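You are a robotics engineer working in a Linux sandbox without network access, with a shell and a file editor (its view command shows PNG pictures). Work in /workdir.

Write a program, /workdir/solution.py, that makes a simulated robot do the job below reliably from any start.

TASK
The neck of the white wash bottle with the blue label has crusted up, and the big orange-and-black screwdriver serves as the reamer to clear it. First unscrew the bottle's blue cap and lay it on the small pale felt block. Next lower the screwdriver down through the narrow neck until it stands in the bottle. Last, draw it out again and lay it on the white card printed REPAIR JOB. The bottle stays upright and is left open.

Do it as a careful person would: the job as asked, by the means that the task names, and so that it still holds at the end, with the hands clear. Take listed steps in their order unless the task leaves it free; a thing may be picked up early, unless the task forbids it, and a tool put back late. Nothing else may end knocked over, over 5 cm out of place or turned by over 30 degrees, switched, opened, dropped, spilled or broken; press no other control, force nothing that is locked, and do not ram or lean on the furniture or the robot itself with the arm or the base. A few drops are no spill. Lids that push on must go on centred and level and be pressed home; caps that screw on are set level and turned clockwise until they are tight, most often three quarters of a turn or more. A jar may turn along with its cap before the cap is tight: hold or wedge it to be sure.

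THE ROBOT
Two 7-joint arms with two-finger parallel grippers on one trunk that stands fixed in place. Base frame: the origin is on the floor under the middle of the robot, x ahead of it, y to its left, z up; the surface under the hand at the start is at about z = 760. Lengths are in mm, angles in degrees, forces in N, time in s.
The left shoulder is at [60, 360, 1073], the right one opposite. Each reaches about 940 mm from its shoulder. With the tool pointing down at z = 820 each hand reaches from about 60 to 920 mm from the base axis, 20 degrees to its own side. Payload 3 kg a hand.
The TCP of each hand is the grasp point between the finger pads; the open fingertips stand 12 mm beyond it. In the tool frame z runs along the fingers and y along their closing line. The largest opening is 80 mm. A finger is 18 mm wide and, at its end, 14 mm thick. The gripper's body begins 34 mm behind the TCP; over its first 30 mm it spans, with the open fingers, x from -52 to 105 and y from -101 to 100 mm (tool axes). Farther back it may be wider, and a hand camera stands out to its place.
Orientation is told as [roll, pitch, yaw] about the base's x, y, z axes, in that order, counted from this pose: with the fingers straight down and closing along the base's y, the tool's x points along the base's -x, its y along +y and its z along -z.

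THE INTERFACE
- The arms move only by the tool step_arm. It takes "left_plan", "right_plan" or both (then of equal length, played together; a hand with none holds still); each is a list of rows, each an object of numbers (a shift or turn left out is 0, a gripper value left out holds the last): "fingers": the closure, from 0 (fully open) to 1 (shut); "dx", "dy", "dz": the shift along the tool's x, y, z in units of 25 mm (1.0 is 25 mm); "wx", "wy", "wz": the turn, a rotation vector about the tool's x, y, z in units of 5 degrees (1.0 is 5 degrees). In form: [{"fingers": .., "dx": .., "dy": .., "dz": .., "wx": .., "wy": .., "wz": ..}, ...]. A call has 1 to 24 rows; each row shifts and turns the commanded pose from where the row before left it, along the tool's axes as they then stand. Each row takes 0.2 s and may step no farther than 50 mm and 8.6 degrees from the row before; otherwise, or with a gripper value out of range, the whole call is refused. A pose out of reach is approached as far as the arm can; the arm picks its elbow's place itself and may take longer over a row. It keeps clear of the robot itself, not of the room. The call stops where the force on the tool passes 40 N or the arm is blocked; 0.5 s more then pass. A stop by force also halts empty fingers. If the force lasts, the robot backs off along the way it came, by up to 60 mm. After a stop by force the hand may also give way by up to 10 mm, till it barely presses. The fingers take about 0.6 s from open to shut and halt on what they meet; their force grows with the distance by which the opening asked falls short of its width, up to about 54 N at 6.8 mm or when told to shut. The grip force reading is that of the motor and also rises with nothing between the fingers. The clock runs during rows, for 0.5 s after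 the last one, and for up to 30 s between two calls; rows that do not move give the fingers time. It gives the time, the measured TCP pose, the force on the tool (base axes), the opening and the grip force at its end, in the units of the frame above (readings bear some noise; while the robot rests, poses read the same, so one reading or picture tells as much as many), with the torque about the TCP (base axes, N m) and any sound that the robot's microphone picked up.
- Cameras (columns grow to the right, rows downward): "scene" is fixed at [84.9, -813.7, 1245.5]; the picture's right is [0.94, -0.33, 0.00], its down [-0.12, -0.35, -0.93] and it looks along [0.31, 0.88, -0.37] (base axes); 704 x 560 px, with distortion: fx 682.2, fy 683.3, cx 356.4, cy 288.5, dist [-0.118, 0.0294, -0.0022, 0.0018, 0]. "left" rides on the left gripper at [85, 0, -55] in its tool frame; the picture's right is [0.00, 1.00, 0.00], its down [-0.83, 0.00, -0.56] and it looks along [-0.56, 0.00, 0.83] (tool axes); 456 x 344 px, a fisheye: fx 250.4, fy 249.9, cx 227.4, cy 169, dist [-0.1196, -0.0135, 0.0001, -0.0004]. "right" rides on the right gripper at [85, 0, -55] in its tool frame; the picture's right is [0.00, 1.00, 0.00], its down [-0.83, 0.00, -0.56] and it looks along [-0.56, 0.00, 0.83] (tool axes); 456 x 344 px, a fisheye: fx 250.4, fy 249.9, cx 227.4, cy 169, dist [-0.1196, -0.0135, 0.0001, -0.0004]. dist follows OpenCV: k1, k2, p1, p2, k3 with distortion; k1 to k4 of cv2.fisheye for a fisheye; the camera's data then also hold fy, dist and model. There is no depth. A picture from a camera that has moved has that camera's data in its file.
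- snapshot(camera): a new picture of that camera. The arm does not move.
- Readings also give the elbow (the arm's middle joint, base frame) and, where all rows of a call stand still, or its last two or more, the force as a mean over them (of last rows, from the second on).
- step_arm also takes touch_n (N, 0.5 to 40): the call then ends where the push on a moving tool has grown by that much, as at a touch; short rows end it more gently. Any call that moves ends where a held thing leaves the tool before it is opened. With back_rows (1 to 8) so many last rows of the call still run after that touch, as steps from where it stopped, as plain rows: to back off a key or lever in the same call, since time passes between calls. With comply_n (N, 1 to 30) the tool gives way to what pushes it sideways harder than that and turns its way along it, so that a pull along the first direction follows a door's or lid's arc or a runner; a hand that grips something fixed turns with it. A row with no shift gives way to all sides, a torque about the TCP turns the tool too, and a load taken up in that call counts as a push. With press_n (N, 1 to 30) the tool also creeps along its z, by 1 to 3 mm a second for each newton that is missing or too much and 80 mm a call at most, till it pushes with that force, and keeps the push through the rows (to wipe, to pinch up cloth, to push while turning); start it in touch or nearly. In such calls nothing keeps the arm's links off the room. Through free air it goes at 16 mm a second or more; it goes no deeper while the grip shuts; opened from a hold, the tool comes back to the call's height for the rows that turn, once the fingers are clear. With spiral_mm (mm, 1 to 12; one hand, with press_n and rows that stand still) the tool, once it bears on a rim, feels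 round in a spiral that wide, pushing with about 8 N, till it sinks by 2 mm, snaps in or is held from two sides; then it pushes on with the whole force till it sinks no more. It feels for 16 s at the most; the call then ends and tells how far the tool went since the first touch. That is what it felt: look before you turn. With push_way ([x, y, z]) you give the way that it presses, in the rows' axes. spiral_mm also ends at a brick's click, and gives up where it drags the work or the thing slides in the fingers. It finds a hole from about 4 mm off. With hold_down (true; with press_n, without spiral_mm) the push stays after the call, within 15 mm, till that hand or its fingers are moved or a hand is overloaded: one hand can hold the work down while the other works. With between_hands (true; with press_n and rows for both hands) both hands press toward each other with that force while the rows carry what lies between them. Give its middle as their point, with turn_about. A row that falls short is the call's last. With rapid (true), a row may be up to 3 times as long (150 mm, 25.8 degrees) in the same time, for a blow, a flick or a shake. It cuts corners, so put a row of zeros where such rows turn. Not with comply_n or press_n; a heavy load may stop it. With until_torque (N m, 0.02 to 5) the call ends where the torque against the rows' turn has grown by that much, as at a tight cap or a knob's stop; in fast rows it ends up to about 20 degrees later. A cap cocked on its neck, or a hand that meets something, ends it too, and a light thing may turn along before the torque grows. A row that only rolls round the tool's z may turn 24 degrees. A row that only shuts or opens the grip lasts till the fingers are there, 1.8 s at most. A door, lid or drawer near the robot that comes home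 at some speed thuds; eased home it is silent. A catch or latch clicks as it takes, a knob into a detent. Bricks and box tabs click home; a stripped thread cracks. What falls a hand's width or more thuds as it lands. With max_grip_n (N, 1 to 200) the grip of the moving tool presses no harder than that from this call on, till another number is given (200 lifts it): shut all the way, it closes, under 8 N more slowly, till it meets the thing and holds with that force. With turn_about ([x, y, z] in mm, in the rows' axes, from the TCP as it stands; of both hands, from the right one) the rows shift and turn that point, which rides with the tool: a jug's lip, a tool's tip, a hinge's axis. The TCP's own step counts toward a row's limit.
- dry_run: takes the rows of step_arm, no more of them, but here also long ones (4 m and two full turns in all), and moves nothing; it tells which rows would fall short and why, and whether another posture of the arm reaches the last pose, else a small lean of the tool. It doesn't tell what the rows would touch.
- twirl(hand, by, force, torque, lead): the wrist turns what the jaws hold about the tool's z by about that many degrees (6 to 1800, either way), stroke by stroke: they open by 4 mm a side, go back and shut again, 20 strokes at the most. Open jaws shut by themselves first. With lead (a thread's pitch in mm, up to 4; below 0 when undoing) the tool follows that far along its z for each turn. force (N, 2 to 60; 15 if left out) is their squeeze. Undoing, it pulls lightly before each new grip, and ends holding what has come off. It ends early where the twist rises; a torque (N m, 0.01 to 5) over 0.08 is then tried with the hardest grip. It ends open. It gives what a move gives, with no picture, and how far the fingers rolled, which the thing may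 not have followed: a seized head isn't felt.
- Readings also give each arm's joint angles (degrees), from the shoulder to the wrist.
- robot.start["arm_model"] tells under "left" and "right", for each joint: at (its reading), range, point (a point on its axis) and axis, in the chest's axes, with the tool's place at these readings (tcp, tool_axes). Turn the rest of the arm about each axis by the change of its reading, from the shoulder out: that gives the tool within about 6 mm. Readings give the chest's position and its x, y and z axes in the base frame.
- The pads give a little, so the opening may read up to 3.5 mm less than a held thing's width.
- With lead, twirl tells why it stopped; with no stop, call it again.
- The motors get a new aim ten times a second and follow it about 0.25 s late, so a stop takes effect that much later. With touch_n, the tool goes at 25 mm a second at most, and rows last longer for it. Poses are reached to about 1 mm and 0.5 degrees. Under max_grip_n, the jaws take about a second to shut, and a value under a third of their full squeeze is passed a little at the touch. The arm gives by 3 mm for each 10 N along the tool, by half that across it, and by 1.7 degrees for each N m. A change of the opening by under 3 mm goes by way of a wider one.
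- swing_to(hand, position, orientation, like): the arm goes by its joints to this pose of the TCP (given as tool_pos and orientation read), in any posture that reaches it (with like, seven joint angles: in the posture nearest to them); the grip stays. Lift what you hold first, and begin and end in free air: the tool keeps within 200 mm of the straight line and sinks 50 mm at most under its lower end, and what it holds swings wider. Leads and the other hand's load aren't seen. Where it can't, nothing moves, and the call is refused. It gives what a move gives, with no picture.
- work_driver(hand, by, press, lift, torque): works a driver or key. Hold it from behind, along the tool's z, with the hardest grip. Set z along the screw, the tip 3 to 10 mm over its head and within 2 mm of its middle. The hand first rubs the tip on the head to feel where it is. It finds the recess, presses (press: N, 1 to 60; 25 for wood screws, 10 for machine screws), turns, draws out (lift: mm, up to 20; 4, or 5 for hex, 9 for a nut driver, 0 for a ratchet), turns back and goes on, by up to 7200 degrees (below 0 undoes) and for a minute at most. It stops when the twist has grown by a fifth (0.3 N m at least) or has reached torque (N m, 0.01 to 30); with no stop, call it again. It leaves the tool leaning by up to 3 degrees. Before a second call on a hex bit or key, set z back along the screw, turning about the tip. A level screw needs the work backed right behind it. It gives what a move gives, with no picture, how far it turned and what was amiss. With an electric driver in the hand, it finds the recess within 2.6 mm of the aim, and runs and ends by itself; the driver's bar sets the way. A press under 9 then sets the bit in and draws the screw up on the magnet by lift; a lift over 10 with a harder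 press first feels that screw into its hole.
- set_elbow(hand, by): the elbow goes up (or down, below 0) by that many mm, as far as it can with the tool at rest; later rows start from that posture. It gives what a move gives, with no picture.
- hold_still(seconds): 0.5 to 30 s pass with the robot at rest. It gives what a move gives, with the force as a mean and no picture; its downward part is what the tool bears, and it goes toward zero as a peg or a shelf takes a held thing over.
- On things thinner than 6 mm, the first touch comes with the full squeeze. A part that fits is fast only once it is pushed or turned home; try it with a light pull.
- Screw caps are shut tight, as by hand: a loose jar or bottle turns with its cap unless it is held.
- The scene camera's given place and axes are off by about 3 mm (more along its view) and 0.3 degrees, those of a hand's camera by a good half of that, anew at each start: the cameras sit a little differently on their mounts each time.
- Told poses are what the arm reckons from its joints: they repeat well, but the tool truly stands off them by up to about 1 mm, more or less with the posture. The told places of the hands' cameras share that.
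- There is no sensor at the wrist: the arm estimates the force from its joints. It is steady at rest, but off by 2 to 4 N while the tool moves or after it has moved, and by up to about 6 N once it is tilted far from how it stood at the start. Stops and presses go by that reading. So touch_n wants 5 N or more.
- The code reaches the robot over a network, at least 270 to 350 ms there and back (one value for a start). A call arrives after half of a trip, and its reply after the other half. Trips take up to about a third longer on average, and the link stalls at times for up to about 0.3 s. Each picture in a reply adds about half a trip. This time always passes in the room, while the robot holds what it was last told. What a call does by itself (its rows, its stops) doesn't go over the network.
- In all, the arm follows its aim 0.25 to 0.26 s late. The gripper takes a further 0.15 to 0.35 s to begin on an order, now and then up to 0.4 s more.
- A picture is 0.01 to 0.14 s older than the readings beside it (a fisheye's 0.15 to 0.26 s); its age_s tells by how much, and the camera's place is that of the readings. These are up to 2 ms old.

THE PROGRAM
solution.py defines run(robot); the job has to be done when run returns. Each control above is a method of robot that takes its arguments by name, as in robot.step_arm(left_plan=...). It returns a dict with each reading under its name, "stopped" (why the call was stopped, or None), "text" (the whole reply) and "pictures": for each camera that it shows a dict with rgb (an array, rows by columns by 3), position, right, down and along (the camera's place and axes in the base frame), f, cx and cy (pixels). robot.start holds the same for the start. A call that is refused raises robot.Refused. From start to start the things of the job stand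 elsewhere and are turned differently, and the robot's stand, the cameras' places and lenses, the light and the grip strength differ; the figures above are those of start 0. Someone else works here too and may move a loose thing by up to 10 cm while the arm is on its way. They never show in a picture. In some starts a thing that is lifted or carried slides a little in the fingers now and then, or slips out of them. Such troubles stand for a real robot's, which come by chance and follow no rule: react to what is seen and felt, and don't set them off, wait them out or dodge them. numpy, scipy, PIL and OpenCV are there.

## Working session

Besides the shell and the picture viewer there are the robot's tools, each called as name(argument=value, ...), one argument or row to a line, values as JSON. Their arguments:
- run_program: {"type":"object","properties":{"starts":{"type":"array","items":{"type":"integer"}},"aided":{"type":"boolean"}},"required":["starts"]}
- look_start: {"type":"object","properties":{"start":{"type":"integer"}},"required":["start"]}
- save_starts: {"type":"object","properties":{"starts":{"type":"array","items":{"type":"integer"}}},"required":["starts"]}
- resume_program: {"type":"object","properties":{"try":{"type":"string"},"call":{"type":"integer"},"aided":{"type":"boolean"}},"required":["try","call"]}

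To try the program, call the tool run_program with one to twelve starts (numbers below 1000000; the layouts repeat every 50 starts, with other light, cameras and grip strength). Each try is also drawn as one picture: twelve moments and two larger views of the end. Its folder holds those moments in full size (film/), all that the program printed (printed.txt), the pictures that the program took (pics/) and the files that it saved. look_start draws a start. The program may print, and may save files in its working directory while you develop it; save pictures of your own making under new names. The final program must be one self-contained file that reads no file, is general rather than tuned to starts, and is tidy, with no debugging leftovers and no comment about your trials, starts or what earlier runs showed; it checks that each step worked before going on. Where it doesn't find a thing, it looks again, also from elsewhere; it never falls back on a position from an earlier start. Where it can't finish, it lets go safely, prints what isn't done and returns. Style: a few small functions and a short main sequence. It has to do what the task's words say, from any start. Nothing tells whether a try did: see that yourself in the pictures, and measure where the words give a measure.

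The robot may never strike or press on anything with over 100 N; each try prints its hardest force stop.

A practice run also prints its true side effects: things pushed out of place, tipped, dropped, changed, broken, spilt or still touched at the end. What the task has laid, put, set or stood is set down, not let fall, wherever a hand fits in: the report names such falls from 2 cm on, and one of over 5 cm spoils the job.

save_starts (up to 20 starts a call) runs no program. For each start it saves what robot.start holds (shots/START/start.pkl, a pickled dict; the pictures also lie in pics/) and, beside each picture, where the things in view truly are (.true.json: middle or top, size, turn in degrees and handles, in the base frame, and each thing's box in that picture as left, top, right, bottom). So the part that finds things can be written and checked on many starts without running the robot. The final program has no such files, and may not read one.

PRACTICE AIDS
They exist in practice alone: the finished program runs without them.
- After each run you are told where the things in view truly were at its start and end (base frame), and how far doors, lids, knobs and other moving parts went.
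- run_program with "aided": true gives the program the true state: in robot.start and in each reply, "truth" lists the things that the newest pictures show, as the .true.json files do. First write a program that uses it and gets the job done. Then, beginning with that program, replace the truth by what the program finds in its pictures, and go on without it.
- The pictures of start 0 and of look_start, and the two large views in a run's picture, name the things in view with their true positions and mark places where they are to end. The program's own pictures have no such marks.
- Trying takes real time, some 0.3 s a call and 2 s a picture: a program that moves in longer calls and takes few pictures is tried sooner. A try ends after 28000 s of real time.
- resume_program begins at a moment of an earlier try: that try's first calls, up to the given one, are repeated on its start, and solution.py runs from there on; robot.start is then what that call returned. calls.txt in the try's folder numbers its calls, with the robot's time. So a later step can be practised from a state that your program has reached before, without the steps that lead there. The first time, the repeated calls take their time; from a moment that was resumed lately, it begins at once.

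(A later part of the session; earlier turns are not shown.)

View /workdir/dev/o.png

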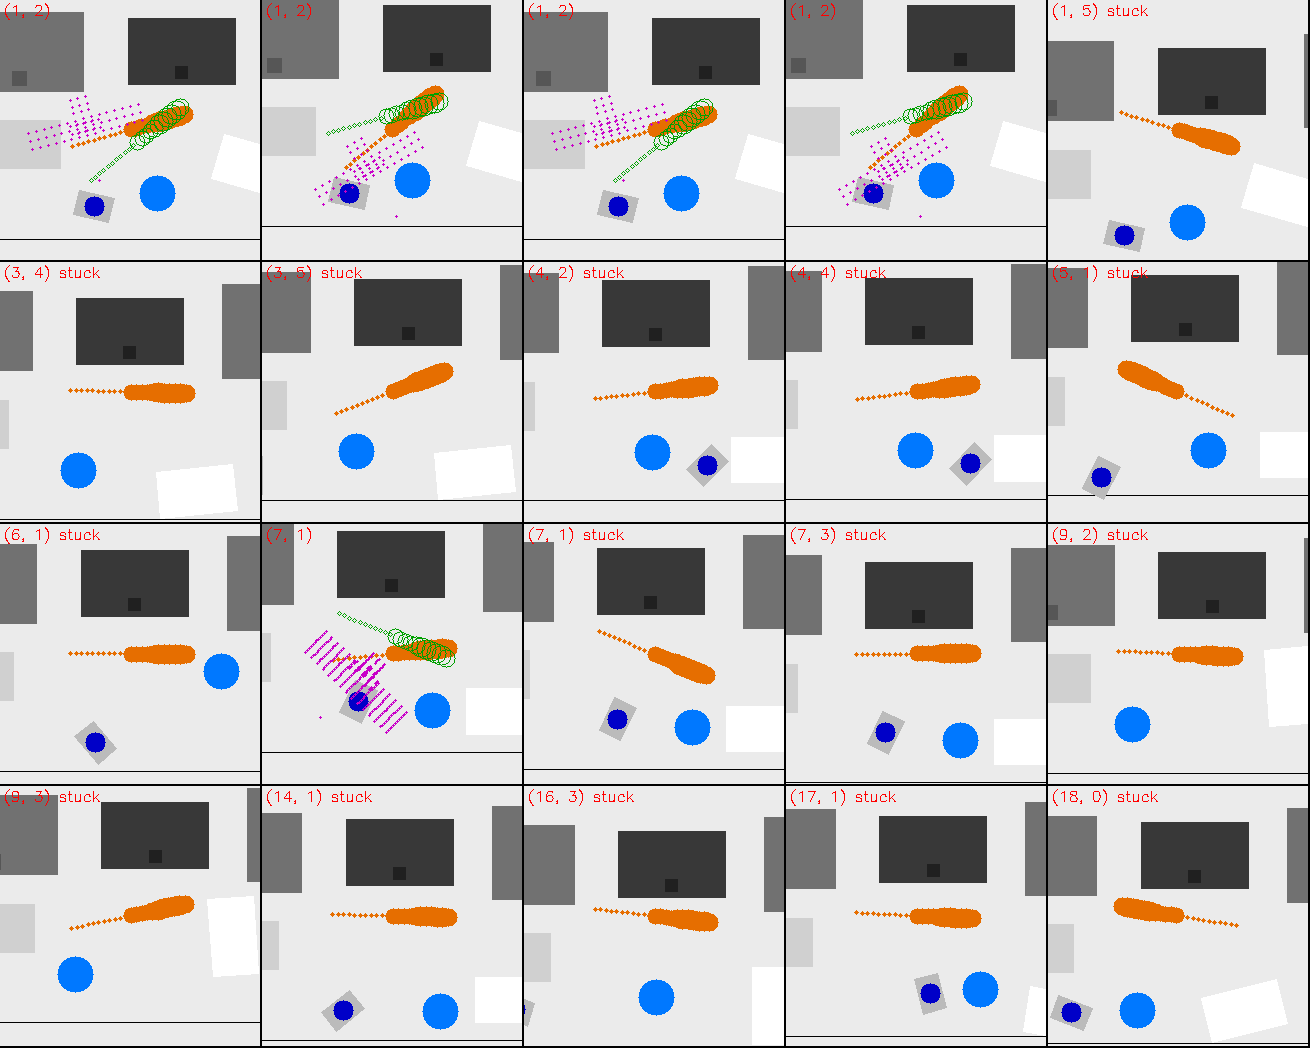

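```bash
cd /workdir && ls && wc -l src/* && cat build.sh && cat src/a_geometry.py src/c_solids.py
```

```text
__pycache__
build.sh
dev
pics
runs
shots
solution.py
src
src_v13
start0
   61 src/a_geometry.py
  225 src/b_vision.py
  119 src/c_solids.py
  381 src/d_arm.py
  442 src/e_job.py
   68 src/z_dev.py
 1296 total
#!/bin/bash
cd /workdir
if [ "$1" = final ]; then cat src/[a-e]_*.py | grep -v '# DEV$' > solution.py; else cat src/[a-e]_*.py src/z_dev.py > solution.py; fi
python -m py_compile solution.py && wc -l solution.py
"""Unscrew the wash bottle's cap, ream the neck with the screwdriver and lay both aside.

Lengths are in mm, angles in degrees and forces in N. A pose is a 4 x 4 matrix in the base
frame; most functions also take stacks of poses. Round things have their axis along their z.
"""
from collections import namedtuple
from itertools import islice, product

import cv2
import numpy as np
from scipy.spatial.transform import Rotation

BENCH = 760.0  # height of the bench
DEPTH = 313.0  # from its front edge to the middle of the ultrasonic bath
UP = np.array([0.0, 0.0, 1.0])
RNG = np.random.default_rng(0)


# ---------------------------------------------------------------- poses

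def pose(position=(0, 0, 0), rotation=np.eye(3)):
    out = np.zeros(np.broadcast_shapes(np.shape(position)[:-1], np.shape(rotation)[:-2]) + (4, 4))
    out[..., :3, :3], out[..., :3, 3], out[..., 3, 3] = rotation, position, 1
    return out


def shift(x=0, y=0, z=0):
    return pose(np.stack(np.broadcast_arrays(x, y, z), -1))


def turn(x=0, y=0, z=0):
    vector = np.radians(np.stack(np.broadcast_arrays(x, y, z), -1))
    return pose(rotation=Rotation.from_rotvec(vector).as_matrix())


def place(poses):
    return poses[..., :3, 3]


def axis(poses):
    return poses[..., :3, 2]


def carry(poses, points):
    return points @ poses[..., :3, :3].swapaxes(-1, -2) + poses[..., None, :3, 3]


def length(vectors):
    return np.linalg.norm(vectors, axis=-1)


def rotation_vector(poses):
    return Rotation.from_matrix(poses[..., :3, :3]).as_rotvec(degrees=True)


def combinations(*choices):
    return np.array(list(product(*choices)), float).T


inverse = np.linalg.inv
DOWN = turn(y=180)


# ---------------------------------------------------------------- what things are shaped like

# Rounded boxes, each as: middle x, y, z, half sizes, rounding.
BOXES = {
    "stand": [(60, 360, 900, 0, 0, 170, 80), (60, -360, 900, 0, 0, 170, 80),
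              (30, 360, 760, 50, 40, 20, 50), (30, -360, 760, 50, 40, 20, 50),
              (-165, 0, 1150, 0, 0, 410, 40), (-130, 0, 1530, 30, 80, 20, 60)],
    "bath": [(0, 0, 63, 55, 89, 63, 0), (-35, 0, 134, 0, 0, 0, 10),           # the bath, and
             (0, -270, 41, 78, 116, 41, 0), (0, 270, 41, 66, 107, 41, 0),     # its neighbours
             (-45, 270, 91, 0, 0, 0, 12), (-165, -300, 0, 42, 78, 9, 0),
             (-155, 280, 0, 40, 78, 9, 0), (-20, 445, 0, 50, 45, 50, 0),
             (-140, 480, 0, 20, 85, 15, 0), (-250, 563, 0, 25, 25, 95, 0),
             (152, -555, 0, 75, 95, 245, 0), (270, 0, 0, 25, 700, 175, 0),
             (270, 640, 0, 40, 40, 1500, 0)],
    "block": [(0, 0, 12.5, 30, 20, 12.5, 0)],
    "card": [(0, 0, 0, 64, 38, 2, 0)],
}
# Outlines of round things, each point as: z, radius.
OUTLINES = {
    "bottle": [(0, 30), (112, 30), (140, 16), (161, 16)],
    "cap": [(0, 16), (16, 16)],
    "driver": [(-102, 14), (-90, 16), (-45, 16), (-25, 13), (-2, 13), (1, 3), (102, 3)],
}
HAND = [(0, 0, -72, 14, 95, 32, 6), (-38, 0, -62, 11, 13, 15, 3), (92, 0, -65, 0, 0, 0, 22),
        (52, 0, -83, 25, 0, 8, 8), (0, 0, -175, 0, 0, 40, 50), (0, 62, -133, 0, 13, 0, 26),
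        (0, -72, -122, 0, 23, 0, 12)]
SIGHT = shift(85, 0, -55) @ turn(y=-28)  # the hand camera, along the middle of its free view


def fingers(opening):
    return [(0, side * (opening / 2 + out), z, 7, 5, 8, 2)
            for side in (-1, 1) for out, z in ((7, 2), (19, -24))]


def box_balls(boxes):
    """Balls (x, y, z, radius) that cover the boxes' surfaces."""
    balls = []
    for box in np.array(boxes, float):
        grid = combinations(*(np.linspace(-h, h, int(np.ceil(h / 7)) + 1) for h in box[3:6])).T
        skin = grid[(abs(grid) >= box[3:6]).any(1)]
        balls.append(np.c_[skin + box[:3], [box[6]] * len(skin)])
    return np.vstack(balls)


def round_balls(name, at):
    heights, radii = np.array(OUTLINES[name]).T
    along = np.linspace(heights[0] + 8, heights[-1] - 3, 2 + (heights[-1] - heights[0]) // 10)
    return np.c_[carry(at, along[:, None] * UP), np.interp(along, heights, radii)]


def distance(shape, at, points):
    """Signed distance from points to a shape (boxes or an outline) at a pose."""
    shape, local = np.array(shape, np.float32), np.float32((points - place(at)) @ at[:3, :3])
    if shape.shape[1] == 2:
        heights, radii = shape.T
        aside = np.hypot(local[..., 0], local[..., 1]) - np.interp(local[..., 2], heights, radii)
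        beyond = np.maximum(heights[0] - local[..., 2], local[..., 2] - heights[-1])
        return signed([aside, beyond])
    return np.min([signed([abs(local[..., k] - box[k]) - box[k + 3] for k in range(3)]) - box[6]
                   for box in shape], 0)


def signed(excess):
    return np.sqrt(sum(np.maximum(e, 0) ** 2 for e in excess)) + np.minimum(np.max(excess, 0), 0)


# ---------------------------------------------------------------- kinematics

class Chain:
    """One arm's joints. All methods take and give stacks of postures."""

    def __init__(self, model, chest):
        self.zero, self.points = np.array(model["at"]), np.array(model["point"]) + chest
        self.axes = np.array(model["axis"]) / length(model["axis"])[:, None]
        self.tool = pose(np.array(model["tcp"]) + chest, np.array(model["tool_axes"]).T)
        self.low, self.high = np.array(model["range"]).T
        self.low[3] += 30  # keep the elbow from straightening

    def forward(self, postures):
        """The tool's poses, and a point on each joint's axis with that axis."""
        frame, points, axes = pose(), [], []
        for point, direction, angles in zip(self.points, self.axes, (np.array(postures) - self.zero).T):
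            frame = frame @ pose(point) @ turn(*np.outer(direction, angles)) @ pose(-point)
            points.append(frame[:, :3, :3] @ point + place(frame))
            axes.append(frame[:, :3, :3] @ direction)
        return frame @ self.tool, np.stack(points, 1), np.stack(axes, 1)

    def solve(self, postures, goals, rounds=6, relax=0):
        """Postures that reach the goals, and which do; relax eases them off the limits."""
        middle, half = (self.high + self.low) / 2, (self.high - self.low) / 2
        for left in range(rounds, 0, -1):
            tools, points, axes = self.forward(postures)
            error = np.c_[(place(goals) - place(tools)) / 300,
                          np.radians(rotation_vector(goals @ inverse(tools)))]
            columns = np.concatenate([np.cross(axes, place(tools)[:, None] - points) / 300, axes], 2)
            rows = columns.swapaxes(1, 2)
            wish = (-relax * (left > 4) * ((postures - middle) / half) ** 7)[..., None]
            step = wish + columns @ np.linalg.solve(rows @ columns + 1e-3 * np.eye(6),
                                                    error[..., None] - rows @ wish)
            step = np.degrees(step[..., 0] / np.maximum(1, abs(step).max(1) / 0.4))
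            postures = np.clip(postures + step, self.low, self.high)
        return postures, length(error) < 0.005

    def leeway(self, postures):
        return np.minimum(postures - self.low, self.high - postures).min(-1)

    def links(self, postures):
        """The tool's poses, and balls that cover the arm from the upper arm to the wrist."""
        tools, points, axes = self.forward(postures)
        shoulder, elbow, wrist = points[:, 1], points[:, 3], points[:, 5]
        fore = axes[:, 4] * np.sign(np.sum(axes[:, 4] * (wrist - elbow), 1))[:, None]
        balls = [(0.3 * shoulder + 0.7 * points[:, 2], 65),
                 (elbow - 50 * axes[:, 3], 62), (elbow + 50 * axes[:, 3], 62),
                 ((wrist + place(tools) - 207 * axis(tools)) / 2, 54)]
        balls += [(wrist - back * fore + out * axes[:, 5], radius) for back, out, radius in
                  ((300, 0, 60), (230, 0, 58), (160, 55, 42), (90, 80, 40), (0, 75, 55), (0, 0, 56))]
        return tools, np.stack([np.c_[p, np.full(len(p), r)] for p, r in balls], 1)
```

```bash
cd /workdir && cat src/d_arm.py
```

```text
# ---------------------------------------------------------------- planning

class Mishap(Exception):
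    """A step did not go as planned; it may be tried again."""


class Blocked(Mishap):
    """No clear way was found for an arm."""


class Load(namedtuple("Load", "name hold")):
    """A thing between the fingers; hold is its pose in the tool's frame."""

    @property
    def width(self):
        return 2 * np.interp(inverse(self.hold)[2, 3], *np.array(OUTLINES[self.name]).T)

    @property
    def by_handle(self):
        return self.width > 20


Plan = namedtuple("Plan", "cost planner choice route postures")
TALLEST = 925.0  # swings pass above everything that may stand on the bench
SPAN = 56  # how far the fingers open round the cap and the screwdriver
HAND_BALLS = box_balls(HAND)


def routes_to(contacts, entry, hover, leave):
    """A route is four tool poses joined by straight lines: entry, hover, contact and exit."""
    offsets = np.stack(np.broadcast_arrays(entry, hover, 0 * place(contacts), leave), -2)
    return pose(offsets) @ contacts[..., None, :, :]


def waypoints(routes):
    thirds = np.arange(3)[:, None] / 3 * np.diff(place(routes), axis=-2)[..., None, :]
    steps = (pose(thirds) @ routes[..., :-1, None, :, :]).reshape(routes.shape[:-3] + (-1, 4, 4))
    return np.concatenate([steps, routes[..., -1:, :, :]], -3)


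def subdivide(postures, step):
    """The postures after the first one, with more between them to keep the steps short."""
    return np.vstack([np.linspace(a, b, int(abs(b - a).max() / step) + 2)[1:]
                      for a, b in zip(postures, postures[1:])])


def crowding(gap):
    return np.where(gap < 3, np.inf, 0.05 * np.maximum(14 - gap, 0) ** 2)


class Planner:
    """Finds moves for one arm that keep clear of the things and of the other arm.

    The fingers and the load may come close to the thing named by onto. The other arm is taken
    to be in the postures beside, or else at its berth.
    """

    def __init__(self, arm, opening, load=None, onto=None, beside=None, floor=BENCH):
        self.arm, self.chain, self.load, self.onto, self.floor = arm, arm.chain, load, onto, floor
        self.fingers, other = box_balls(fingers(opening)), arm.other
        tools, links = other.chain.links(np.atleast_2d(other.berth if beside is None else beside))
        self.solids = {name: (BOXES.get(name) or OUTLINES[name], at)
                       for name, at in arm.cell.things.items() if name != "card"}
        self.solids.pop(load and load.name, None)
        if other.load:
            self.solids[other.load.name] = (OUTLINES[other.load.name], tools[0] @ other.load.hold)
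        self.solids["arm"] = ([(*ball[:3], 0, 0, 0, ball[3] + 10) for ball in np.vstack(links)], pose())
        self.solids.update(enumerate((HAND + fingers(80), tool) for tool in tools))

    def gap(self, points, radii=0, dip=0, ignoring=()):
        """How far each row of balls stays from everything, with the floor lowered by dip."""
        gaps = [distance(*solid, points) for name, solid in self.solids.items() if name not in ignoring]
        return (np.min(gaps + [points[..., 2] - self.floor + dip], 0) - radii).min(-1)

    def hand_gap(self, tools):
        parts = [(HAND_BALLS, 0), (self.fingers, 11, [self.onto])]
        parts += [(round_balls(*self.load), 25, [self.onto])] if self.load else []
        gaps = [self.gap(carry(tools, balls[:, :3]), balls[:, 3], *rest) for balls, *rest in parts]
        lowest = carry(tools, self.fingers[:, :3])[..., 2].min(-1)
        return np.where(lowest < BENCH + 3, -1, np.min(gaps, 0))

    def link_gap(self, postures, dip=0):
        links = self.chain.links(postures)[1]
        return self.gap(links[..., :3], links[..., 3] + 6, dip)

    def plans(self, routes, costs):
        """Yield plans for those of the routes that the arm can take, the better ones first."""
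        reach = length(place(routes[:, 2]) - 207 * axis(routes[:, 2]) - self.chain.points[1])
        rough = costs + np.where(reach > 810, np.inf, np.maximum(reach - 700, 0) / 30)
        live = np.isfinite(rough)
        rough[live] += crowding(self.hand_gap(routes[live, 2]))
        order = np.argsort(rough)[:min(np.isfinite(rough).sum(), 240)]
        for first in range(0, len(order), 24):
            batch = order[first:first + 24]
            stops = waypoints(routes[batch])
            postures, strain = self.follow(stops)
            totals = costs[batch] + crowding(self.hand_gap(stops).min(1)) + strain
            for i in np.argsort(totals)[:np.isfinite(totals).sum()]:
                yield Plan(totals[i], self, batch[i], routes[batch[i]], postures[i, ::3])

    def follow(self, stops, tries=14):
        """The easiest postures along each row of waypoints, and how hard they are."""
        seeds = RNG.uniform((-90, -30, -70, 60, -150, 20, -170), (90, 60, 70, 160, 150, 150, 80),
                            (len(stops), tries, 7))
        seeds[:, 0], seeds[:, 1] = self.arm.posture, self.arm.rest
        stops = np.repeat(stops, tries, 0)
        posture, _ = self.chain.solve(seeds.reshape(-1, 7), stops[:, 6], 25, relax=0.4)
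        posture, _ = self.chain.solve(posture, stops[:, 0])
        postures, fine = [], True
        for goals in stops.swapaxes(0, 1):
            posture, reached = self.chain.solve(posture, goals, 3)
            postures, fine = postures + [posture], fine & reached
        postures = np.stack(postures, 1)
        gaps = self.link_gap(postures.reshape(-1, 7)).reshape(len(stops), -1).min(1)
        strain = (crowding(gaps) + np.maximum(60 - gaps, 0) / 40
                  + crowding(self.chain.leeway(postures).min(1))
                  + length(postures[:, 0] - self.arm.posture) / 150
                  + length((postures[:, 6] - self.arm.rest) * (1, 1, 1, 0, 0.5, 0, 0)) / 100
                  + abs(np.diff(postures, axis=1)).max((1, 2)) / 15)
        strain = np.where(fine, strain, np.inf).reshape(-1, tries)
        return postures[strain.argmin(1) + tries * np.arange(len(strain))], strain.min(1)

    def way(self, goal):
        """Postures to swing through, from the present one to the goal."""
        ends, rest = np.array([self.arm.posture, goal]), self.arm.rest
        tools, outward = self.chain.forward(ends)[0], np.sign(self.chain.points[1, 1])
        steps = (shift(z=120), shift(y=200 * outward), shift(y=100 * outward, z=100))
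        aside = np.array([self.chain.solve(ends, step @ tools, 10)[0] for step in steps])
        ways = [[via for via in vias if via is not None] for vias in
                product([None, *aside[:, 0]], [None, rest], [None, *aside[:, 1]])]
        detours = (aside[0].mean(0) + rest) / 2 + RNG.normal(0, 35, (60, 7))
        ways += [[via] for via in np.clip(detours, self.chain.low + 10, self.chain.high - 10)]
        ways = sorted(([ends[0], *way, goal] for way in ways),
                      key=lambda way: length(np.diff(way, axis=0)).sum())

        def gaps(postures):
            return np.minimum(self.hand_gap(self.chain.forward(postures)[0]),
                              self.link_gap(postures, 50))

        at_ends = gaps(ends) - 3
        for way in ways:
            postures = subdivide(way, 3)
            wanted = (at_ends + length(postures[:, None] - ends) / 2).min(1)
            if (gaps(postures) >= np.minimum(wanted, 25)).all():
                return subdivide(way, 70)
        raise Blocked(f"there is no clear way for the {self.arm.name} arm")

    def viewpoints(self, targets, far, tilts, bearing=0, ignoring=()):
        """Yield plans that give the camera, tilted from straight down, a view of the targets."""
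        yaw, tilt, back = combinations(range(0, 360, 20), tilts, (far, 1.2 * far))
        cameras = pose(np.mean(targets, 0)) @ turn(z=yaw + bearing) @ turn(y=tilt) @ DOWN
        cameras = cameras @ shift(z=-back)
        share = np.linspace(0.1, 1, 30)[:, None, None]
        rays = share * place(cameras)[:, None, None] + (1 - share) * np.array(targets)
        hidden = self.gap(rays.reshape(len(rays), -1, 3), 0, 0, ignoring) < 4
        costs = 3 * np.sin(np.radians(yaw)) ** 2 + abs(abs(tilt) - abs(tilts[0])) / 10 + back / 50
        tools = cameras @ inverse(SIGHT)
        costs[hidden | (place(tools)[:, 2] < TALLEST + 40)] = np.inf
        return self.plans(routes_to(tools, 0, 0, 0), costs)


def cheapest(plans, what):
    plans = [plan for plan in plans if plan]
    if not plans:
        raise Blocked(f"there is no way to {what}")
    return min(plans, key=lambda plan: plan[0])


# ---------------------------------------------------------------- the robot

class Arm:
    def __init__(self, cell, name):
        self.cell, self.name, start = cell, name, cell.robot.start
        self.chain = Chain(start["arm_model"][name], np.array(start["chest position"]))
        self.rest = np.array([-15, -25, 0, 115, 0, 85, 0.0])
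        self.load, self.way_out = None, []

    @property
    def other(self):
        return next(arm for arm in self.cell.arms if arm is not self)

    @property
    def pose(self):
        rotation = Rotation.from_euler("xyz", self.read("orientation"), degrees=True).as_matrix()
        return pose(self.read("tool_pos"), rotation) @ DOWN

    @property
    def posture(self):
        return self.read("joint angles")

    @property
    def berth(self):
        """Where the arm waits while the other one works; a load is not carried about for that."""
        return self.posture if self.load else self.rest

    @property
    def opening(self):
        return float(self.read("gripper_width"))

    def read(self, what):
        return np.array(self.cell.reading[f"{self.name}_{what}"], float)

    def look(self):
        reply = self.cell.robot.snapshot(camera=self.name)
        keep(self, reply)  # DEV
        return View(reply["pictures"][self.name], self.cell.things.get("bath"))

    def command(self, rows, **options):
        for first in range(0, len(rows), 24):
            plan = {f"{self.name}_plan": rows[first:first + 24]}
            self.cell.reading = self.cell.robot.step_arm(**plan, **options)
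            if self.cell.reading["stopped"]:
                break
        return self.cell.reading["stopped"]

    def slide(self, goal, step=30, **options):
        """Move the tool in a straight line; with touch_n, tell whether it touched something."""
        change = inverse(self.pose) @ goal
        spin = rotation_vector(change)
        if length(place(change)) < 0.8 and length(spin) < 0.4:
            return False
        count = int(max(length(place(change)) / step, length(spin) / 6)) + 1
        rows = [np.r_[place(change) @ turn(*spin * k / count)[:3, :3] / 25, spin / 5] / count
                for k in range(count)]
        keys = ("dx", "dy", "dz", "wx", "wy", "wz")
        stopped = self.command([dict(zip(keys, map(float, row))) for row in rows], **options)
        miss = inverse(self.pose) @ goal
        log('slide', self, goal, miss, stopped)  # DEV
        self.check_load()
        if stopped and "force" in stopped and "touch_n" in options:
            return True
        if stopped or length(place(miss)) > 5 or length(rotation_vector(miss)) > 2.5:
            raise Mishap(f"the {self.name} hand fell short: {stopped or 'out of reach'}")
        return False

    def swing(self, goal):
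        if abs(goal - self.posture).max() < 5:
            return
        planner = Planner(self, self.opening, self.load, beside=self.other.posture, floor=TALLEST)
        for posture in planner.way(goal):
            tool = self.chain.forward([posture])[0][0]
            angles = Rotation.from_matrix((tool @ DOWN)[:3, :3]).as_euler("xyz", degrees=True)
            try:
                self.cell.reading = self.cell.robot.swing_to(
                    hand=self.name, position=place(tool).tolist(), orientation=angles.tolist(),
                    like=posture.tolist())
            except self.cell.robot.Refused as refusal:
                log('refused', self, refusal)  # DEV
                raise Blocked(f"the {self.name} arm cannot swing: {refusal}") from None
            log('swing', self, tool, posture, self.cell.reading["stopped"])  # DEV
            self.check_load()
            if self.cell.reading["stopped"]:
                raise Mishap(f"the {self.name} arm stopped: {self.cell.reading['stopped']}")

    def swing_alone(self, goal):
        """Swing to the goal and send the other arm to its berth, in whichever order is clear."""
        self.other.leave()
        there, away = (self, goal), (self.other, self.other.berth)
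        for moves in ([away, there], [there, away], [(self, self.rest), away, there]):
            try:
                for arm, posture in moves:
                    arm.swing(posture)
                return
            except Blocked:
                continue
        raise Blocked("the arms cannot get past each other")

    def enter(self, plan, alone=True):
        log('enter', self, plan)  # DEV
        self.leave()
        (self.swing_alone if alone else self.swing)(plan.postures[0])
        self.way_out = [plan.route[0]]

    def leave(self):
        while self.way_out:
            self.slide(self.way_out.pop())

    def open(self, opening):
        self.load = None
        if abs(self.opening - opening) > 3:
            self.command([{"fingers": 1 - opening / 80}])

    def holds(self, width):
        return 0.8 * width - 3.6 < self.opening < width + 7

    def grip(self, width, force):
        opening = self.opening
        self.command([{"fingers": 1}], max_grip_n=force)
        log('grip', self.name, self.opening)  # DEV
        if not self.holds(width):
            self.open(opening)
            raise Mishap(f"the {self.name} hand did not get its grip")

    def check_load(self):
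        if self.load and not self.holds(self.load.width):
            name, self.load = self.load.name, None
            raise Mishap(f"the {name} slipped out of the {self.name} hand")


SURVEY = [(-210, (260, 70, -100, -290)), (-250, (440, 340, 165, -15, -195, -385)),
          (-120, (430, 160, -130, -420)), (110, (300, 0, -300))]  # spots round the bath
SUMMITS = {"bottle": 150, "block": 15}


class Cell:
    """The robot, where things were last seen, and the states of those that are still trusted."""

    def __init__(self, robot):
        self.robot, self.reading = robot, robot.start
        self.things, self.states, self.first_views = {"stand": pose()}, {}, {}
        self.arms = [Arm(self, "left"), Arm(self, "right")]

    def carrier(self, name):
        return next((arm for arm in self.arms if arm.load and arm.load.name == name), None)

    def over_bench(self, points):
        return points[..., 0].min(-1) > self.things["bath"][0, 3] - DEPTH + 25

    def doubt(self, *names):
        for name in names:
            self.states.pop(name, None)
            self.first_views.pop(name, None)

    def find(self, name, views, low, high):
        fit = recognise(name, views, low, high, self.things.get(name))
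        if fit:
            self.things[name], self.states[name] = fit
            self.first_views.setdefault(name, views[-1])
        if fit and fit[1] == "standing":
            self.things["bottle"], self.states["bottle"] = shift(*place(fit[0])[:2], BENCH), "open"
        return fit

    def see(self, name, view):
        """Look for a thing near its last place. The lean of a standing one needs two views."""
        views = [self.first_views[name], view] if self.states.get(name) == "standing" else [view]
        if not self.find(name, views, place(self.things[name]) - 130, place(self.things[name]) + 130):
            self.doubt(name)

    def confirm(self, name, view):
        self.see(name, view)
        if name not in self.states:
            raise Mishap(f"the {name} is not to be seen where it was")

    def view_of(self, spot, far, tilts):
        """A picture of a spot from the hand that is better placed for it, an empty one if possible."""
        plans = [next(Planner(arm, 80, arm.load).viewpoints([spot], far, tilts), None)
                 for arm in self.arms]
        empty = [plan for plan in plans if plan and not plan.planner.load]
        plan = cheapest(empty or plans, "look at the bench")
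        plan.planner.arm.enter(plan)
        return plan.planner.arm.look()

    def search(self, names, spots, region, far, tilts):
        """Look at spot after spot until all the named things are found in the region."""
        views = []
        for spot in spots:
            try:
                views.append(self.view_of(spot, far, tilts))
            except Blocked:
                log('search blocked', spot)  # DEV
                continue
            names = [name for name in names if not self.find(name, views, *region)]
            if not names:
                return
        raise Mishap("cannot find the " + " or the ".join(names))

    def need(self, *names):
        """Search for those of the things that are neither trusted nor carried."""
        if "bath" not in self.states:
            spots = [(x, y, 880) for y in (200, 0, 400) for x in (590, 830, 700)]
            self.search(["bath"], spots, ((380, -250), (1050, 450)), 360, (-15, -30, -45))
        names = [name for name in names if name not in self.states and not self.carrier(name)]
        if names:
            bath = place(self.things["bath"])
            spots = [place(self.things[name]) + (0, 0, SUMMITS.get(name, 0))
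                     for name in names if name in self.things]
            spots += [bath + (x, y, 15) for x, ys in SURVEY for y in ys]
            self.search(names, spots, (bath - (330, 620, 0), bath + (240, 620, 0)), 320,
                        (-10, -25, 10, -40))
```

```bash
cd /workdir && cat src/e_job.py
```

```text
# ---------------------------------------------------------------- ways to take and to put things

Ways = namedtuple("Ways", "routes costs holds")
CAP_FOOT = 145  # height over the bench of the cap on the bottle
TWIRL_HOLD = DOWN @ shift(z=-14.5)


def level(vectors):
    flat = vectors * (1, 1, 0)
    return flat / length(flat)[..., None]


def bottle_holds(cell):
    """Ways to steady the bottle from the side, with the hand's camera on top."""
    yaw, height, pitch = combinations(range(-120, 121, 10), (62, 54, 70), (2, 6))
    tools = pose(place(cell.things["bottle"])) @ shift(z=height) @ turn(z=yaw + 180)
    tools = tools @ turn(y=-90 - pitch) @ shift(z=-6)
    back = -level(axis(tools))
    return Ways(routes_to(tools, 130 * back + 165 * UP, 55 * back, 55 * back),
                pitch / 3 + abs(height - 60) / 10, None)


def cap_twirls(cell):
    cap = pose(place(cell.things["bottle"]) + CAP_FOOT * UP) @ turn(z=np.arange(0, 360, 15))
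    return Ways(routes_to(cap @ inverse(TWIRL_HOLD), 110 * UP, 60 * UP, 70 * UP),
                np.zeros(len(cap)), None)


def cap_grasps(cell):
    yaw, lean = combinations(range(0, 360, 15), (0, 12, -12))
    holds = turn(y=lean) @ TWIRL_HOLD @ shift(z=-abs(lean) / 8)
    tools = pose(place(cell.things["cap"])) @ turn(z=yaw) @ inverse(holds)
    return Ways(routes_to(tools, 185 * UP, 70 * UP, 185 * UP), abs(lean) / 6, holds)


def cap_puts(cell, load):
    yaw, lean, along = combinations(range(0, 360, 15), (0, 7, -7, 14, -14), (0, 8, -8))
    caps = cell.things["block"] @ shift(along, 0, 25 + 16 * np.sin(np.radians(abs(lean))))
    tools = caps @ turn(z=yaw) @ turn(y=lean) @ inverse(load.hold)
    return Ways(routes_to(tools, 170 * UP, 75 * UP, 90 * UP), abs(lean) / 4 + abs(along) / 4, None)


def driver_holds(along, pitch, depth=0):
    """The screwdriver in the tool: the gripped point on its axis, and its angle from the tool's z."""
    near_bottle = np.maximum(along + abs(pitch) - 70, 0) / 3
    costs = np.where(along < 0, abs(along + 50) / 12 + near_bottle, 6 + along / 30)
    costs = costs + abs(abs(pitch) - 75) / 20 + (pitch < 0) + depth / 3
    return shift(z=depth) @ turn(y=pitch) @ shift(z=-along), costs


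def driver_grasps(cell):
    if cell.states["driver"] == "standing":
        along, pitch, spin = combinations((-50, -62, -40), (-60, -75, -88), range(0, 360, 15))
        holds, costs = driver_holds(along, pitch)
        tools = facing(cell.things["driver"], (1e6, 0, 0)) @ turn(z=spin) @ inverse(holds)
        back = -level(axis(tools))
        out = -135 * axis(cell.things["driver"])
        return Ways(routes_to(tools, 110 * back + 70 * UP, 60 * back, out), costs, holds)
    pitches = [side * pitch for side in (1, -1) for pitch in range(41, 122, 10)]
    along, pitch, roll, aside, depth = combinations(
        (*range(-80, -19, 10), 15, 35, 55, 75), pitches, (0, 7, -7), (0, 5, -5), (1, 5))
    holds, costs = driver_holds(along, pitch, depth)
    spin = roll + 180 * (pitch < 0)
    tools = facing(cell.things["driver"], 1e6 * UP) @ turn(z=spin) @ inverse(holds)
    return Ways(routes_to(tools @ shift(y=aside), 190 * UP, 80 * UP, 190 * UP),
                costs + abs(roll) / 8, holds)


def driver_rakes(cell):
    """Ways for shut fingers to sweep the screwdriver's shaft round to a freer place."""
    along, side, yaw, tilt = combinations((20, 45, 70), (1, -1), range(0, 360, 15), (0, 20, -20))
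    lying, planner = cell.things["driver"], Planner(cell.arms[0], 0)
    across = side[:, None] * np.cross(UP, axis(lying))
    starts = place(lying) + along[:, None] * level(axis(lying)) - 25 * across
    tools = shift(z=3 + abs(tilt) / 8) @ pose(starts) @ turn(z=yaw) @ turn(y=tilt) @ DOWN
    pivot = pose(place(lying) - 60 * axis(lying))
    swept = pivot @ turn(z=side * np.degrees(60 / (along + 60))) @ inverse(pivot) @ lying
    shaft = carry(swept, np.arange(10, 101, 10)[:, None] * UP)
    room = planner.gap(shaft[:, 6:7] + 70 * UP, 0, 100, ["driver"])
    free = (planner.gap(shaft, 3, 100, ["driver"]) > 3) & cell.over_bench(shaft)
    return Ways(routes_to(tools, 190 * UP, 80 * UP, 72 * across),
                np.where(free, np.maximum(130 - room, 0) / 5 + abs(tilt) / 20, np.inf), None)


def driver_stands(cell, load):
    drivers = pose(place(cell.things["bottle"])) @ turn(z=np.arange(0, 360, 15)) @ STANDING
    tools = drivers @ inverse(load.hold)
    return Ways(routes_to(tools, 165 * UP, 122 * UP, -50 * level(axis(tools))),
                np.full(len(tools), 0 if load.by_handle else np.inf), None)


def driver_puts(cell, load):
    yaw, roll, along, aside = combinations(range(0, 360, 15), (0, 180), (18, 0), (0, 12, -12))
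    drivers = cell.things["card"] @ turn(z=yaw) @ shift(along, aside, 2) @ LYING @ turn(z=roll)
    across = abs(np.sin(np.radians(yaw)))
    return Ways(routes_to(drivers @ inverse(load.hold), 190 * UP, 80 * UP, 100 * UP),
                4 * across + (18 - along) * (0.1 + across) / 2 + abs(aside) / 6, None)


def bench_puts(cell, load):
    """Ways to lay a load on a free part of the bench, with room round it for the next grip."""
    x, y, yaw, roll = combinations(range(-280, -99, 20), range(-400, 401, 25), range(0, 360, 20), (0, 180))
    spots = cell.things["bath"] @ shift(x, y) @ turn(z=yaw)
    spots = spots @ (LYING if load.name == "driver" else pose()) @ turn(z=roll)
    balls, planner = round_balls(load.name, pose()), Planner(cell.arms[0], SPAN, load)
    points, thick = carry(spots, balls[:, :3]), balls[:, 3] > 14
    free = ((planner.gap(points, balls[:, 3], 100) > 6)
            & (distance(BOXES["card"], cell.things["card"], points).min(1) > 20) & cell.over_bench(points))
    room = np.minimum(planner.gap(points[:, thick], 20, 100), planner.gap(points[:, thick] + 80 * UP, 70, 100))
    costs = np.maximum(30 - room, 0) / 3 + length(place(spots) - place(cell.things[load.name])) / 80
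    best = np.argsort(np.where(free, costs, np.inf))[:min(free.sum(), 1000)]
    return Ways(routes_to(spots[best] @ inverse(load.hold), 190 * UP, 60 * UP, 100 * UP), costs[best], None)


GRASPS = {"cap": cap_grasps, "driver": driver_grasps}
PUTS = {"block": cap_puts, "bottle": driver_stands, "card": driver_puts, "bench": bench_puts}
SQUEEZES = {"bottle": 40, "cap": 40, "driver": 200}


def put_plans(arm, load, onto):
    return Planner(arm, SPAN, load, onto).plans(*PUTS[onto](arm.cell, load)[:2])


def plan_pick(cell, name, onto):
    """The best way for either hand to pick a thing up so that it can then put it in its place."""
    ways, options = GRASPS[name](cell), []
    for arm in (arm for arm in cell.arms if not arm.load):
        tried = []
        for plan in Planner(arm, SPAN).plans(ways.routes, ways.costs):
            load = Load(name, ways.holds[plan.choice])
            if not any(np.allclose(load.hold, hold) for hold in tried):
                tried.append(load.hold)
                detour = onto == "bottle" and not load.by_handle
                put = next(put_plans(arm, load, "bench" if detour else onto), None)
                options.append(put and (plan.cost + put.cost, plan))
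            if len(tried) >= (2 if any(options) else 12):
                break
    return cheapest(options, f"pick up the {name}")[1]


def plan_unscrewing(cell):
    """Plans for one hand to steady the bottle and for the other to twirl the cap."""
    holds, twirls, options = bottle_holds(cell), cap_twirls(cell), []
    for twirler in cell.arms:
        put = next(put_plans(twirler, Load("cap", TWIRL_HOLD), "block"), None)
        in_the_way = np.maximum(-holds.routes[:, 2, 1, 2] * np.sign(twirler.chain.points[1, 1]), 0)
        plans = Planner(twirler.other, 80).plans(holds.routes, holds.costs + 4 * in_the_way)
        for hold in islice(plans, 20):
            if Planner(twirler, 40, beside=hold.postures[2]).hand_gap(twirls.routes[:, 2]).min() > 3:
                twirl = next(Planner(twirler, SPAN, beside=hold.postures[::2]).plans(*twirls[:2]), None)
                if twirl:
                    options.append((hold.cost + twirl.cost + (put.cost if put else 99), hold, twirl))
                    break
    return cheapest(options, "unscrew the cap")[1:]


def plan_reaming(arm):
    """Plans to stand the screwdriver in the bottle, and for the other hand's camera to watch."""
    neck = place(arm.cell.things["bottle"]) + 150 * UP
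    for plan in islice(put_plans(arm, arm.load, "bottle"), 10):
        bearing = np.degrees(np.arctan2(plan.route[2, 1, 1], plan.route[2, 0, 1]))
        views = Planner(arm.other, 80, beside=plan.postures[1]).viewpoints(
            [neck, neck + 150 * UP], 250, (-55, 55, -45, 45, -65, 65), bearing, ("bottle", "driver"))
        for view in islice(views, 5):
            around = Planner(arm, SPAN, arm.load, "bottle", view.postures[0])
            if min(around.hand_gap(plan.route).min(), around.link_gap(plan.postures).min()) > 12:
                return plan, view
    raise Blocked("there is no way to lower the screwdriver into the bottle")


def renewed(plan, ways):
    """The plan's route after a new look, if it is still much the same and still clear."""
    route = ways.routes[plan.choice]
    change = inverse(plan.route[2]) @ route[2]
    if length(place(change)) > 15 or length(rotation_vector(change)) > 12:
        raise Mishap("a thing has moved")
    if plan.planner.hand_gap(waypoints(route)).min() < -0.5:
        raise Mishap("a thing is in the hand's way")
    return route


# ---------------------------------------------------------------- picking up and putting down

def approach(plan, name, ways):
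    """Go down to the plan's hover pose, looking at the thing on the way; return the route.

    Close up, a load hides too much for a second look.
    """
    arm = plan.planner.arm
    arm.enter(plan)
    for _ in range(1 if arm.load else 2):
        arm.cell.confirm(name, arm.look())
        route = renewed(plan, ways())
        arm.slide(route[1])
    return route


def reach(plan, name, ways, opening):
    """Bring the fingers, feeling their way, to a thing that they are about to move."""
    arm = plan.planner.arm
    arm.open(opening)
    route = approach(plan, name, ways)
    arm.way_out.append(route[1])
    arm.cell.doubt(name)
    if arm.slide(route[2], 5, touch_n=10):
        raise Mishap(f"the {arm.name} hand met something on its way to the {name}")
    return route


def rake(cell):
    ways = driver_rakes(cell)
    plan = cheapest([next(Planner(arm, 0, onto="driver").plans(ways.routes, ways.costs), None)
                     for arm in cell.arms], "get at the screwdriver")
    route = reach(plan, "driver", lambda: driver_rakes(cell), 0)
    arm = plan.planner.arm
    arm.slide(route[3], 5, touch_n=10)
    arm.way_out = [shift(z=190) @ arm.pose]


def pick_up(cell, name, onto):
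    cell.need(name)
    try:
        plan = plan_pick(cell, name, onto)
    except Blocked:
        if cell.states[name] == "lying":
            rake(cell)
        raise
    arm, load = plan.planner.arm, Load(name, GRASPS[name](cell).holds[plan.choice])
    route = reach(plan, name, lambda: GRASPS[name](cell), SPAN)
    arm.grip(load.width, SQUEEZES[name])
    arm.load, arm.way_out = load, [route[3]]
    arm.leave()
    return arm


def lower(arm, route):
    """Lower the load until it rests, then let go and draw back."""
    name = arm.load.name
    arm.way_out.append(route[1])
    touched = (arm.slide(shift(z=6) @ route[2], 5, touch_n=6)
               or arm.slide(shift(z=-13) @ route[2], 1.2, touch_n=5))
    log('lower', arm.name, touched, place(arm.pose)[2] - place(route[2])[2])  # DEV
    if not touched or place(arm.pose)[2] > place(route[2])[2] + 14:
        raise Mishap(f"the {name} did not come to rest where it should")
    arm.cell.things[name] = arm.pose @ arm.load.hold
    arm.open(SPAN)
    arm.way_out.pop()
    arm.slide(route[3])


def set_aside(arm):
    name = arm.load.name
    plan = cheapest(islice(put_plans(arm, arm.load, "bench"), 1), f"lay the {name} down")
    arm.enter(plan)
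    arm.slide(plan.route[1])
    lower(arm, plan.route)
    arm.cell.see(name, arm.look())


def fetch(cell, name, onto):
    """A plan to put a thing in its place, once it is in a hand.

    If it cannot get there as it is held, it is laid on the bench and taken anew.
    """
    for _ in range(3):
        arm = cell.carrier(name) or pick_up(cell, name, onto)
        cell.need(onto)
        plan = next(put_plans(arm, arm.load, onto), None)
        if plan:
            return plan
        set_aside(arm)
    raise Blocked(f"there is no way to bring the {name} to the {onto}")


def put(cell, name, onto):
    """Lay a thing in its place and return a picture of it there."""
    plan = fetch(cell, name, onto)
    arm = plan.planner.arm
    lower(arm, approach(plan, onto, lambda: PUTS[onto](cell, arm.load)))
    return arm.look()


def gauge_load(arm, *views):
    """Measure how the screwdriver has slid and turned between the pads."""
    look = LOOKS["driver"]["lying"]._replace(spread=(6, 1, 4, 2, 7, 3))
    found, score = refine("driver", look, arm.pose @ arm.load.hold, views, arm.pose)
    log('gauge', arm, found, score); aid('gauge', 'driver', found)  # DEV
    if score < 0.35:
        back_off(arm.cell)
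        set_aside(arm)
        raise Mishap("the screwdriver is not to be seen in the hand")
    arm.load = Load("driver", inverse(arm.pose) @ found)


def lies_on(cell, name, state, onto, within):
    cell.need(name)
    offset = place(inverse(cell.things[onto]) @ cell.things[name])[:2]
    return cell.states.get(name) == state and bool((abs(offset) < within).all())


# ---------------------------------------------------------------- the job

def steady_bottle(cell, hold, twirl):
    """Grip the bottle with one hand, and bring the other one over its cap."""
    holder, twirler = hold.planner.arm, twirl.planner.arm
    holder.open(80)
    holder.enter(hold)
    cell.confirm("bottle", holder.look())
    holder.slide(renewed(hold, bottle_holds(cell))[1])
    twirler.open(SPAN)
    twirler.enter(twirl, alone=False)
    holder.way_out.append(holder.pose)
    for back in (55, 36, 18, 0):
        cell.confirm("bottle", twirler.look())
        route = renewed(hold, bottle_holds(cell))
        holder.slide(pose(back / 55 * (place(route[1]) - place(route[2]))) @ route[2], 12)
        holder.way_out[-1] = route[3]
    holder.grip(60, SQUEEZES["bottle"])
    twirler.slide(renewed(twirl, cap_twirls(cell))[1])
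    cell.confirm("bottle", twirler.look())
    return holder, twirler


def unscrew_cap(cell):
    hold, twirl = plan_unscrewing(cell)
    holder, twirler = steady_bottle(cell, hold, twirl)
    route = renewed(twirl, cap_twirls(cell))
    twirler.slide(route[1])
    twirler.way_out.append(route[3])
    twirler.slide(route[2], 15)
    twirler.grip(32, SQUEEZES["cap"])
    cell.reading = cell.robot.twirl(hand=twirler.name, by=-900, force=SQUEEZES["cap"], lead=-3)
    log('twirl', cell.reading["text"][-200:], twirler.opening)  # DEV
    twirler.way_out = [shift(z=70) @ twirler.pose]
    cell.doubt("bottle")
    if "come off" not in cell.reading["text"]:
        raise Mishap("the cap has not come off")
    twirler.load, cell.things["cap"] = Load("cap", TWIRL_HOLD), twirler.pose @ TWIRL_HOLD
    twirler.leave()
    holder.open(80)
    holder.leave()
    cell.see("bottle", twirler.look())


def open_bottle(cell):
    if not cell.carrier("cap"):
        cell.need("bottle", *(name for name in ("block", "driver", "card") if name not in cell.things))
        if cell.states["bottle"] == "shut":
            unscrew_cap(cell)
    lay_cap(cell)


def lay_cap(cell):
    if not lies_on(cell, "cap", "on block", "block", (24, 14)):
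        cell.see("cap", put(cell, "cap", "block"))
        if not lies_on(cell, "cap", "on block", "block", (24, 14)):
            raise Mishap("the cap is not on the block")


def stand_driver(cell):
    arm = fetch(cell, "driver", "bottle").planner.arm
    plan, watch = plan_reaming(arm)
    arm.enter(plan)
    arm.other.enter(watch, alone=False)
    arm.slide(plan.route[1])
    for _ in range(2):
        view = arm.other.look()
        cell.confirm("bottle", view)
        gauge_load(arm, view, arm.look())
        route = renewed(plan, driver_stands(cell, arm.load))
        arm.slide(route[1])
    lower(arm, route)
    cell.reading = cell.robot.hold_still(seconds=1)
    cell.see("driver", arm.other.look())
    cell.need("driver")
    if cell.states["driver"] != "standing":
        raise Mishap("the screwdriver does not stand in the bottle")


def lay_driver(cell):
    if not lies_on(cell, "driver", "lying", "card", (45, 28)):
        view = put(cell, "driver", "card")
        cell.see("driver", view)
        cell.see("card", view)
        cell.need("card")
        if not lies_on(cell, "driver", "lying", "card", (45, 28)):
            raise Mishap("the screwdriver is not on the card")


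def look_over(cell):
    cell.doubt("bottle", "cap", "driver", "card")
    cell.need("bottle", "cap", "driver", "card")
    lay_cap(cell)
    lay_driver(cell)


def back_off(cell):
    """Let go of whatever is gripped but not carried, and draw both hands into free air."""
    for arm in sorted(cell.arms, key=lambda arm: -place(arm.pose)[2]):
        if not arm.load:
            arm.open(80 if arm.opening > 57 else SPAN)
        arm.leave()


def stand_down(cell):
    back_off(cell)
    for arm in cell.arms:
        if arm.load:
            set_aside(arm)
    cell.arms[0].leave()
    cell.arms[0].swing_alone(cell.arms[0].rest)


def attempt(cell, what, step, tries=9):
    """Do a step. After a mishap back off and try again, after two with a new look at things."""
    for failures in range(tries):
        try:
            if failures:
                back_off(cell)
            if failures > 1:
                cell.doubt("bottle", "cap", "block", "driver", "card")
            step(cell)
            log('done', step.__name__, cell.reading["t"])  # DEV
            return True
        except (Mishap, cell.robot.Refused) as mishap:
            print(f"While trying to {what}: {mishap}.")
    return False


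def run(robot):
    cell = Cell(robot)
    steps = [("unscrew the cap and lay it on the felt block", open_bottle),
             ("stand the screwdriver in the bottle", stand_driver),
             ("draw the screwdriver out and lay it on the card", lay_driver),
             ("see that everything is still in its place", look_over)]
    while steps and attempt(cell, *steps[0]):
        steps.pop(0)
    if not attempt(cell, "draw back with empty hands", stand_down):
        steps.append(("draw back with empty hands", stand_down))
    print("Not done: " + "; ".join(what for what, _ in steps) if steps else "Done.")
```

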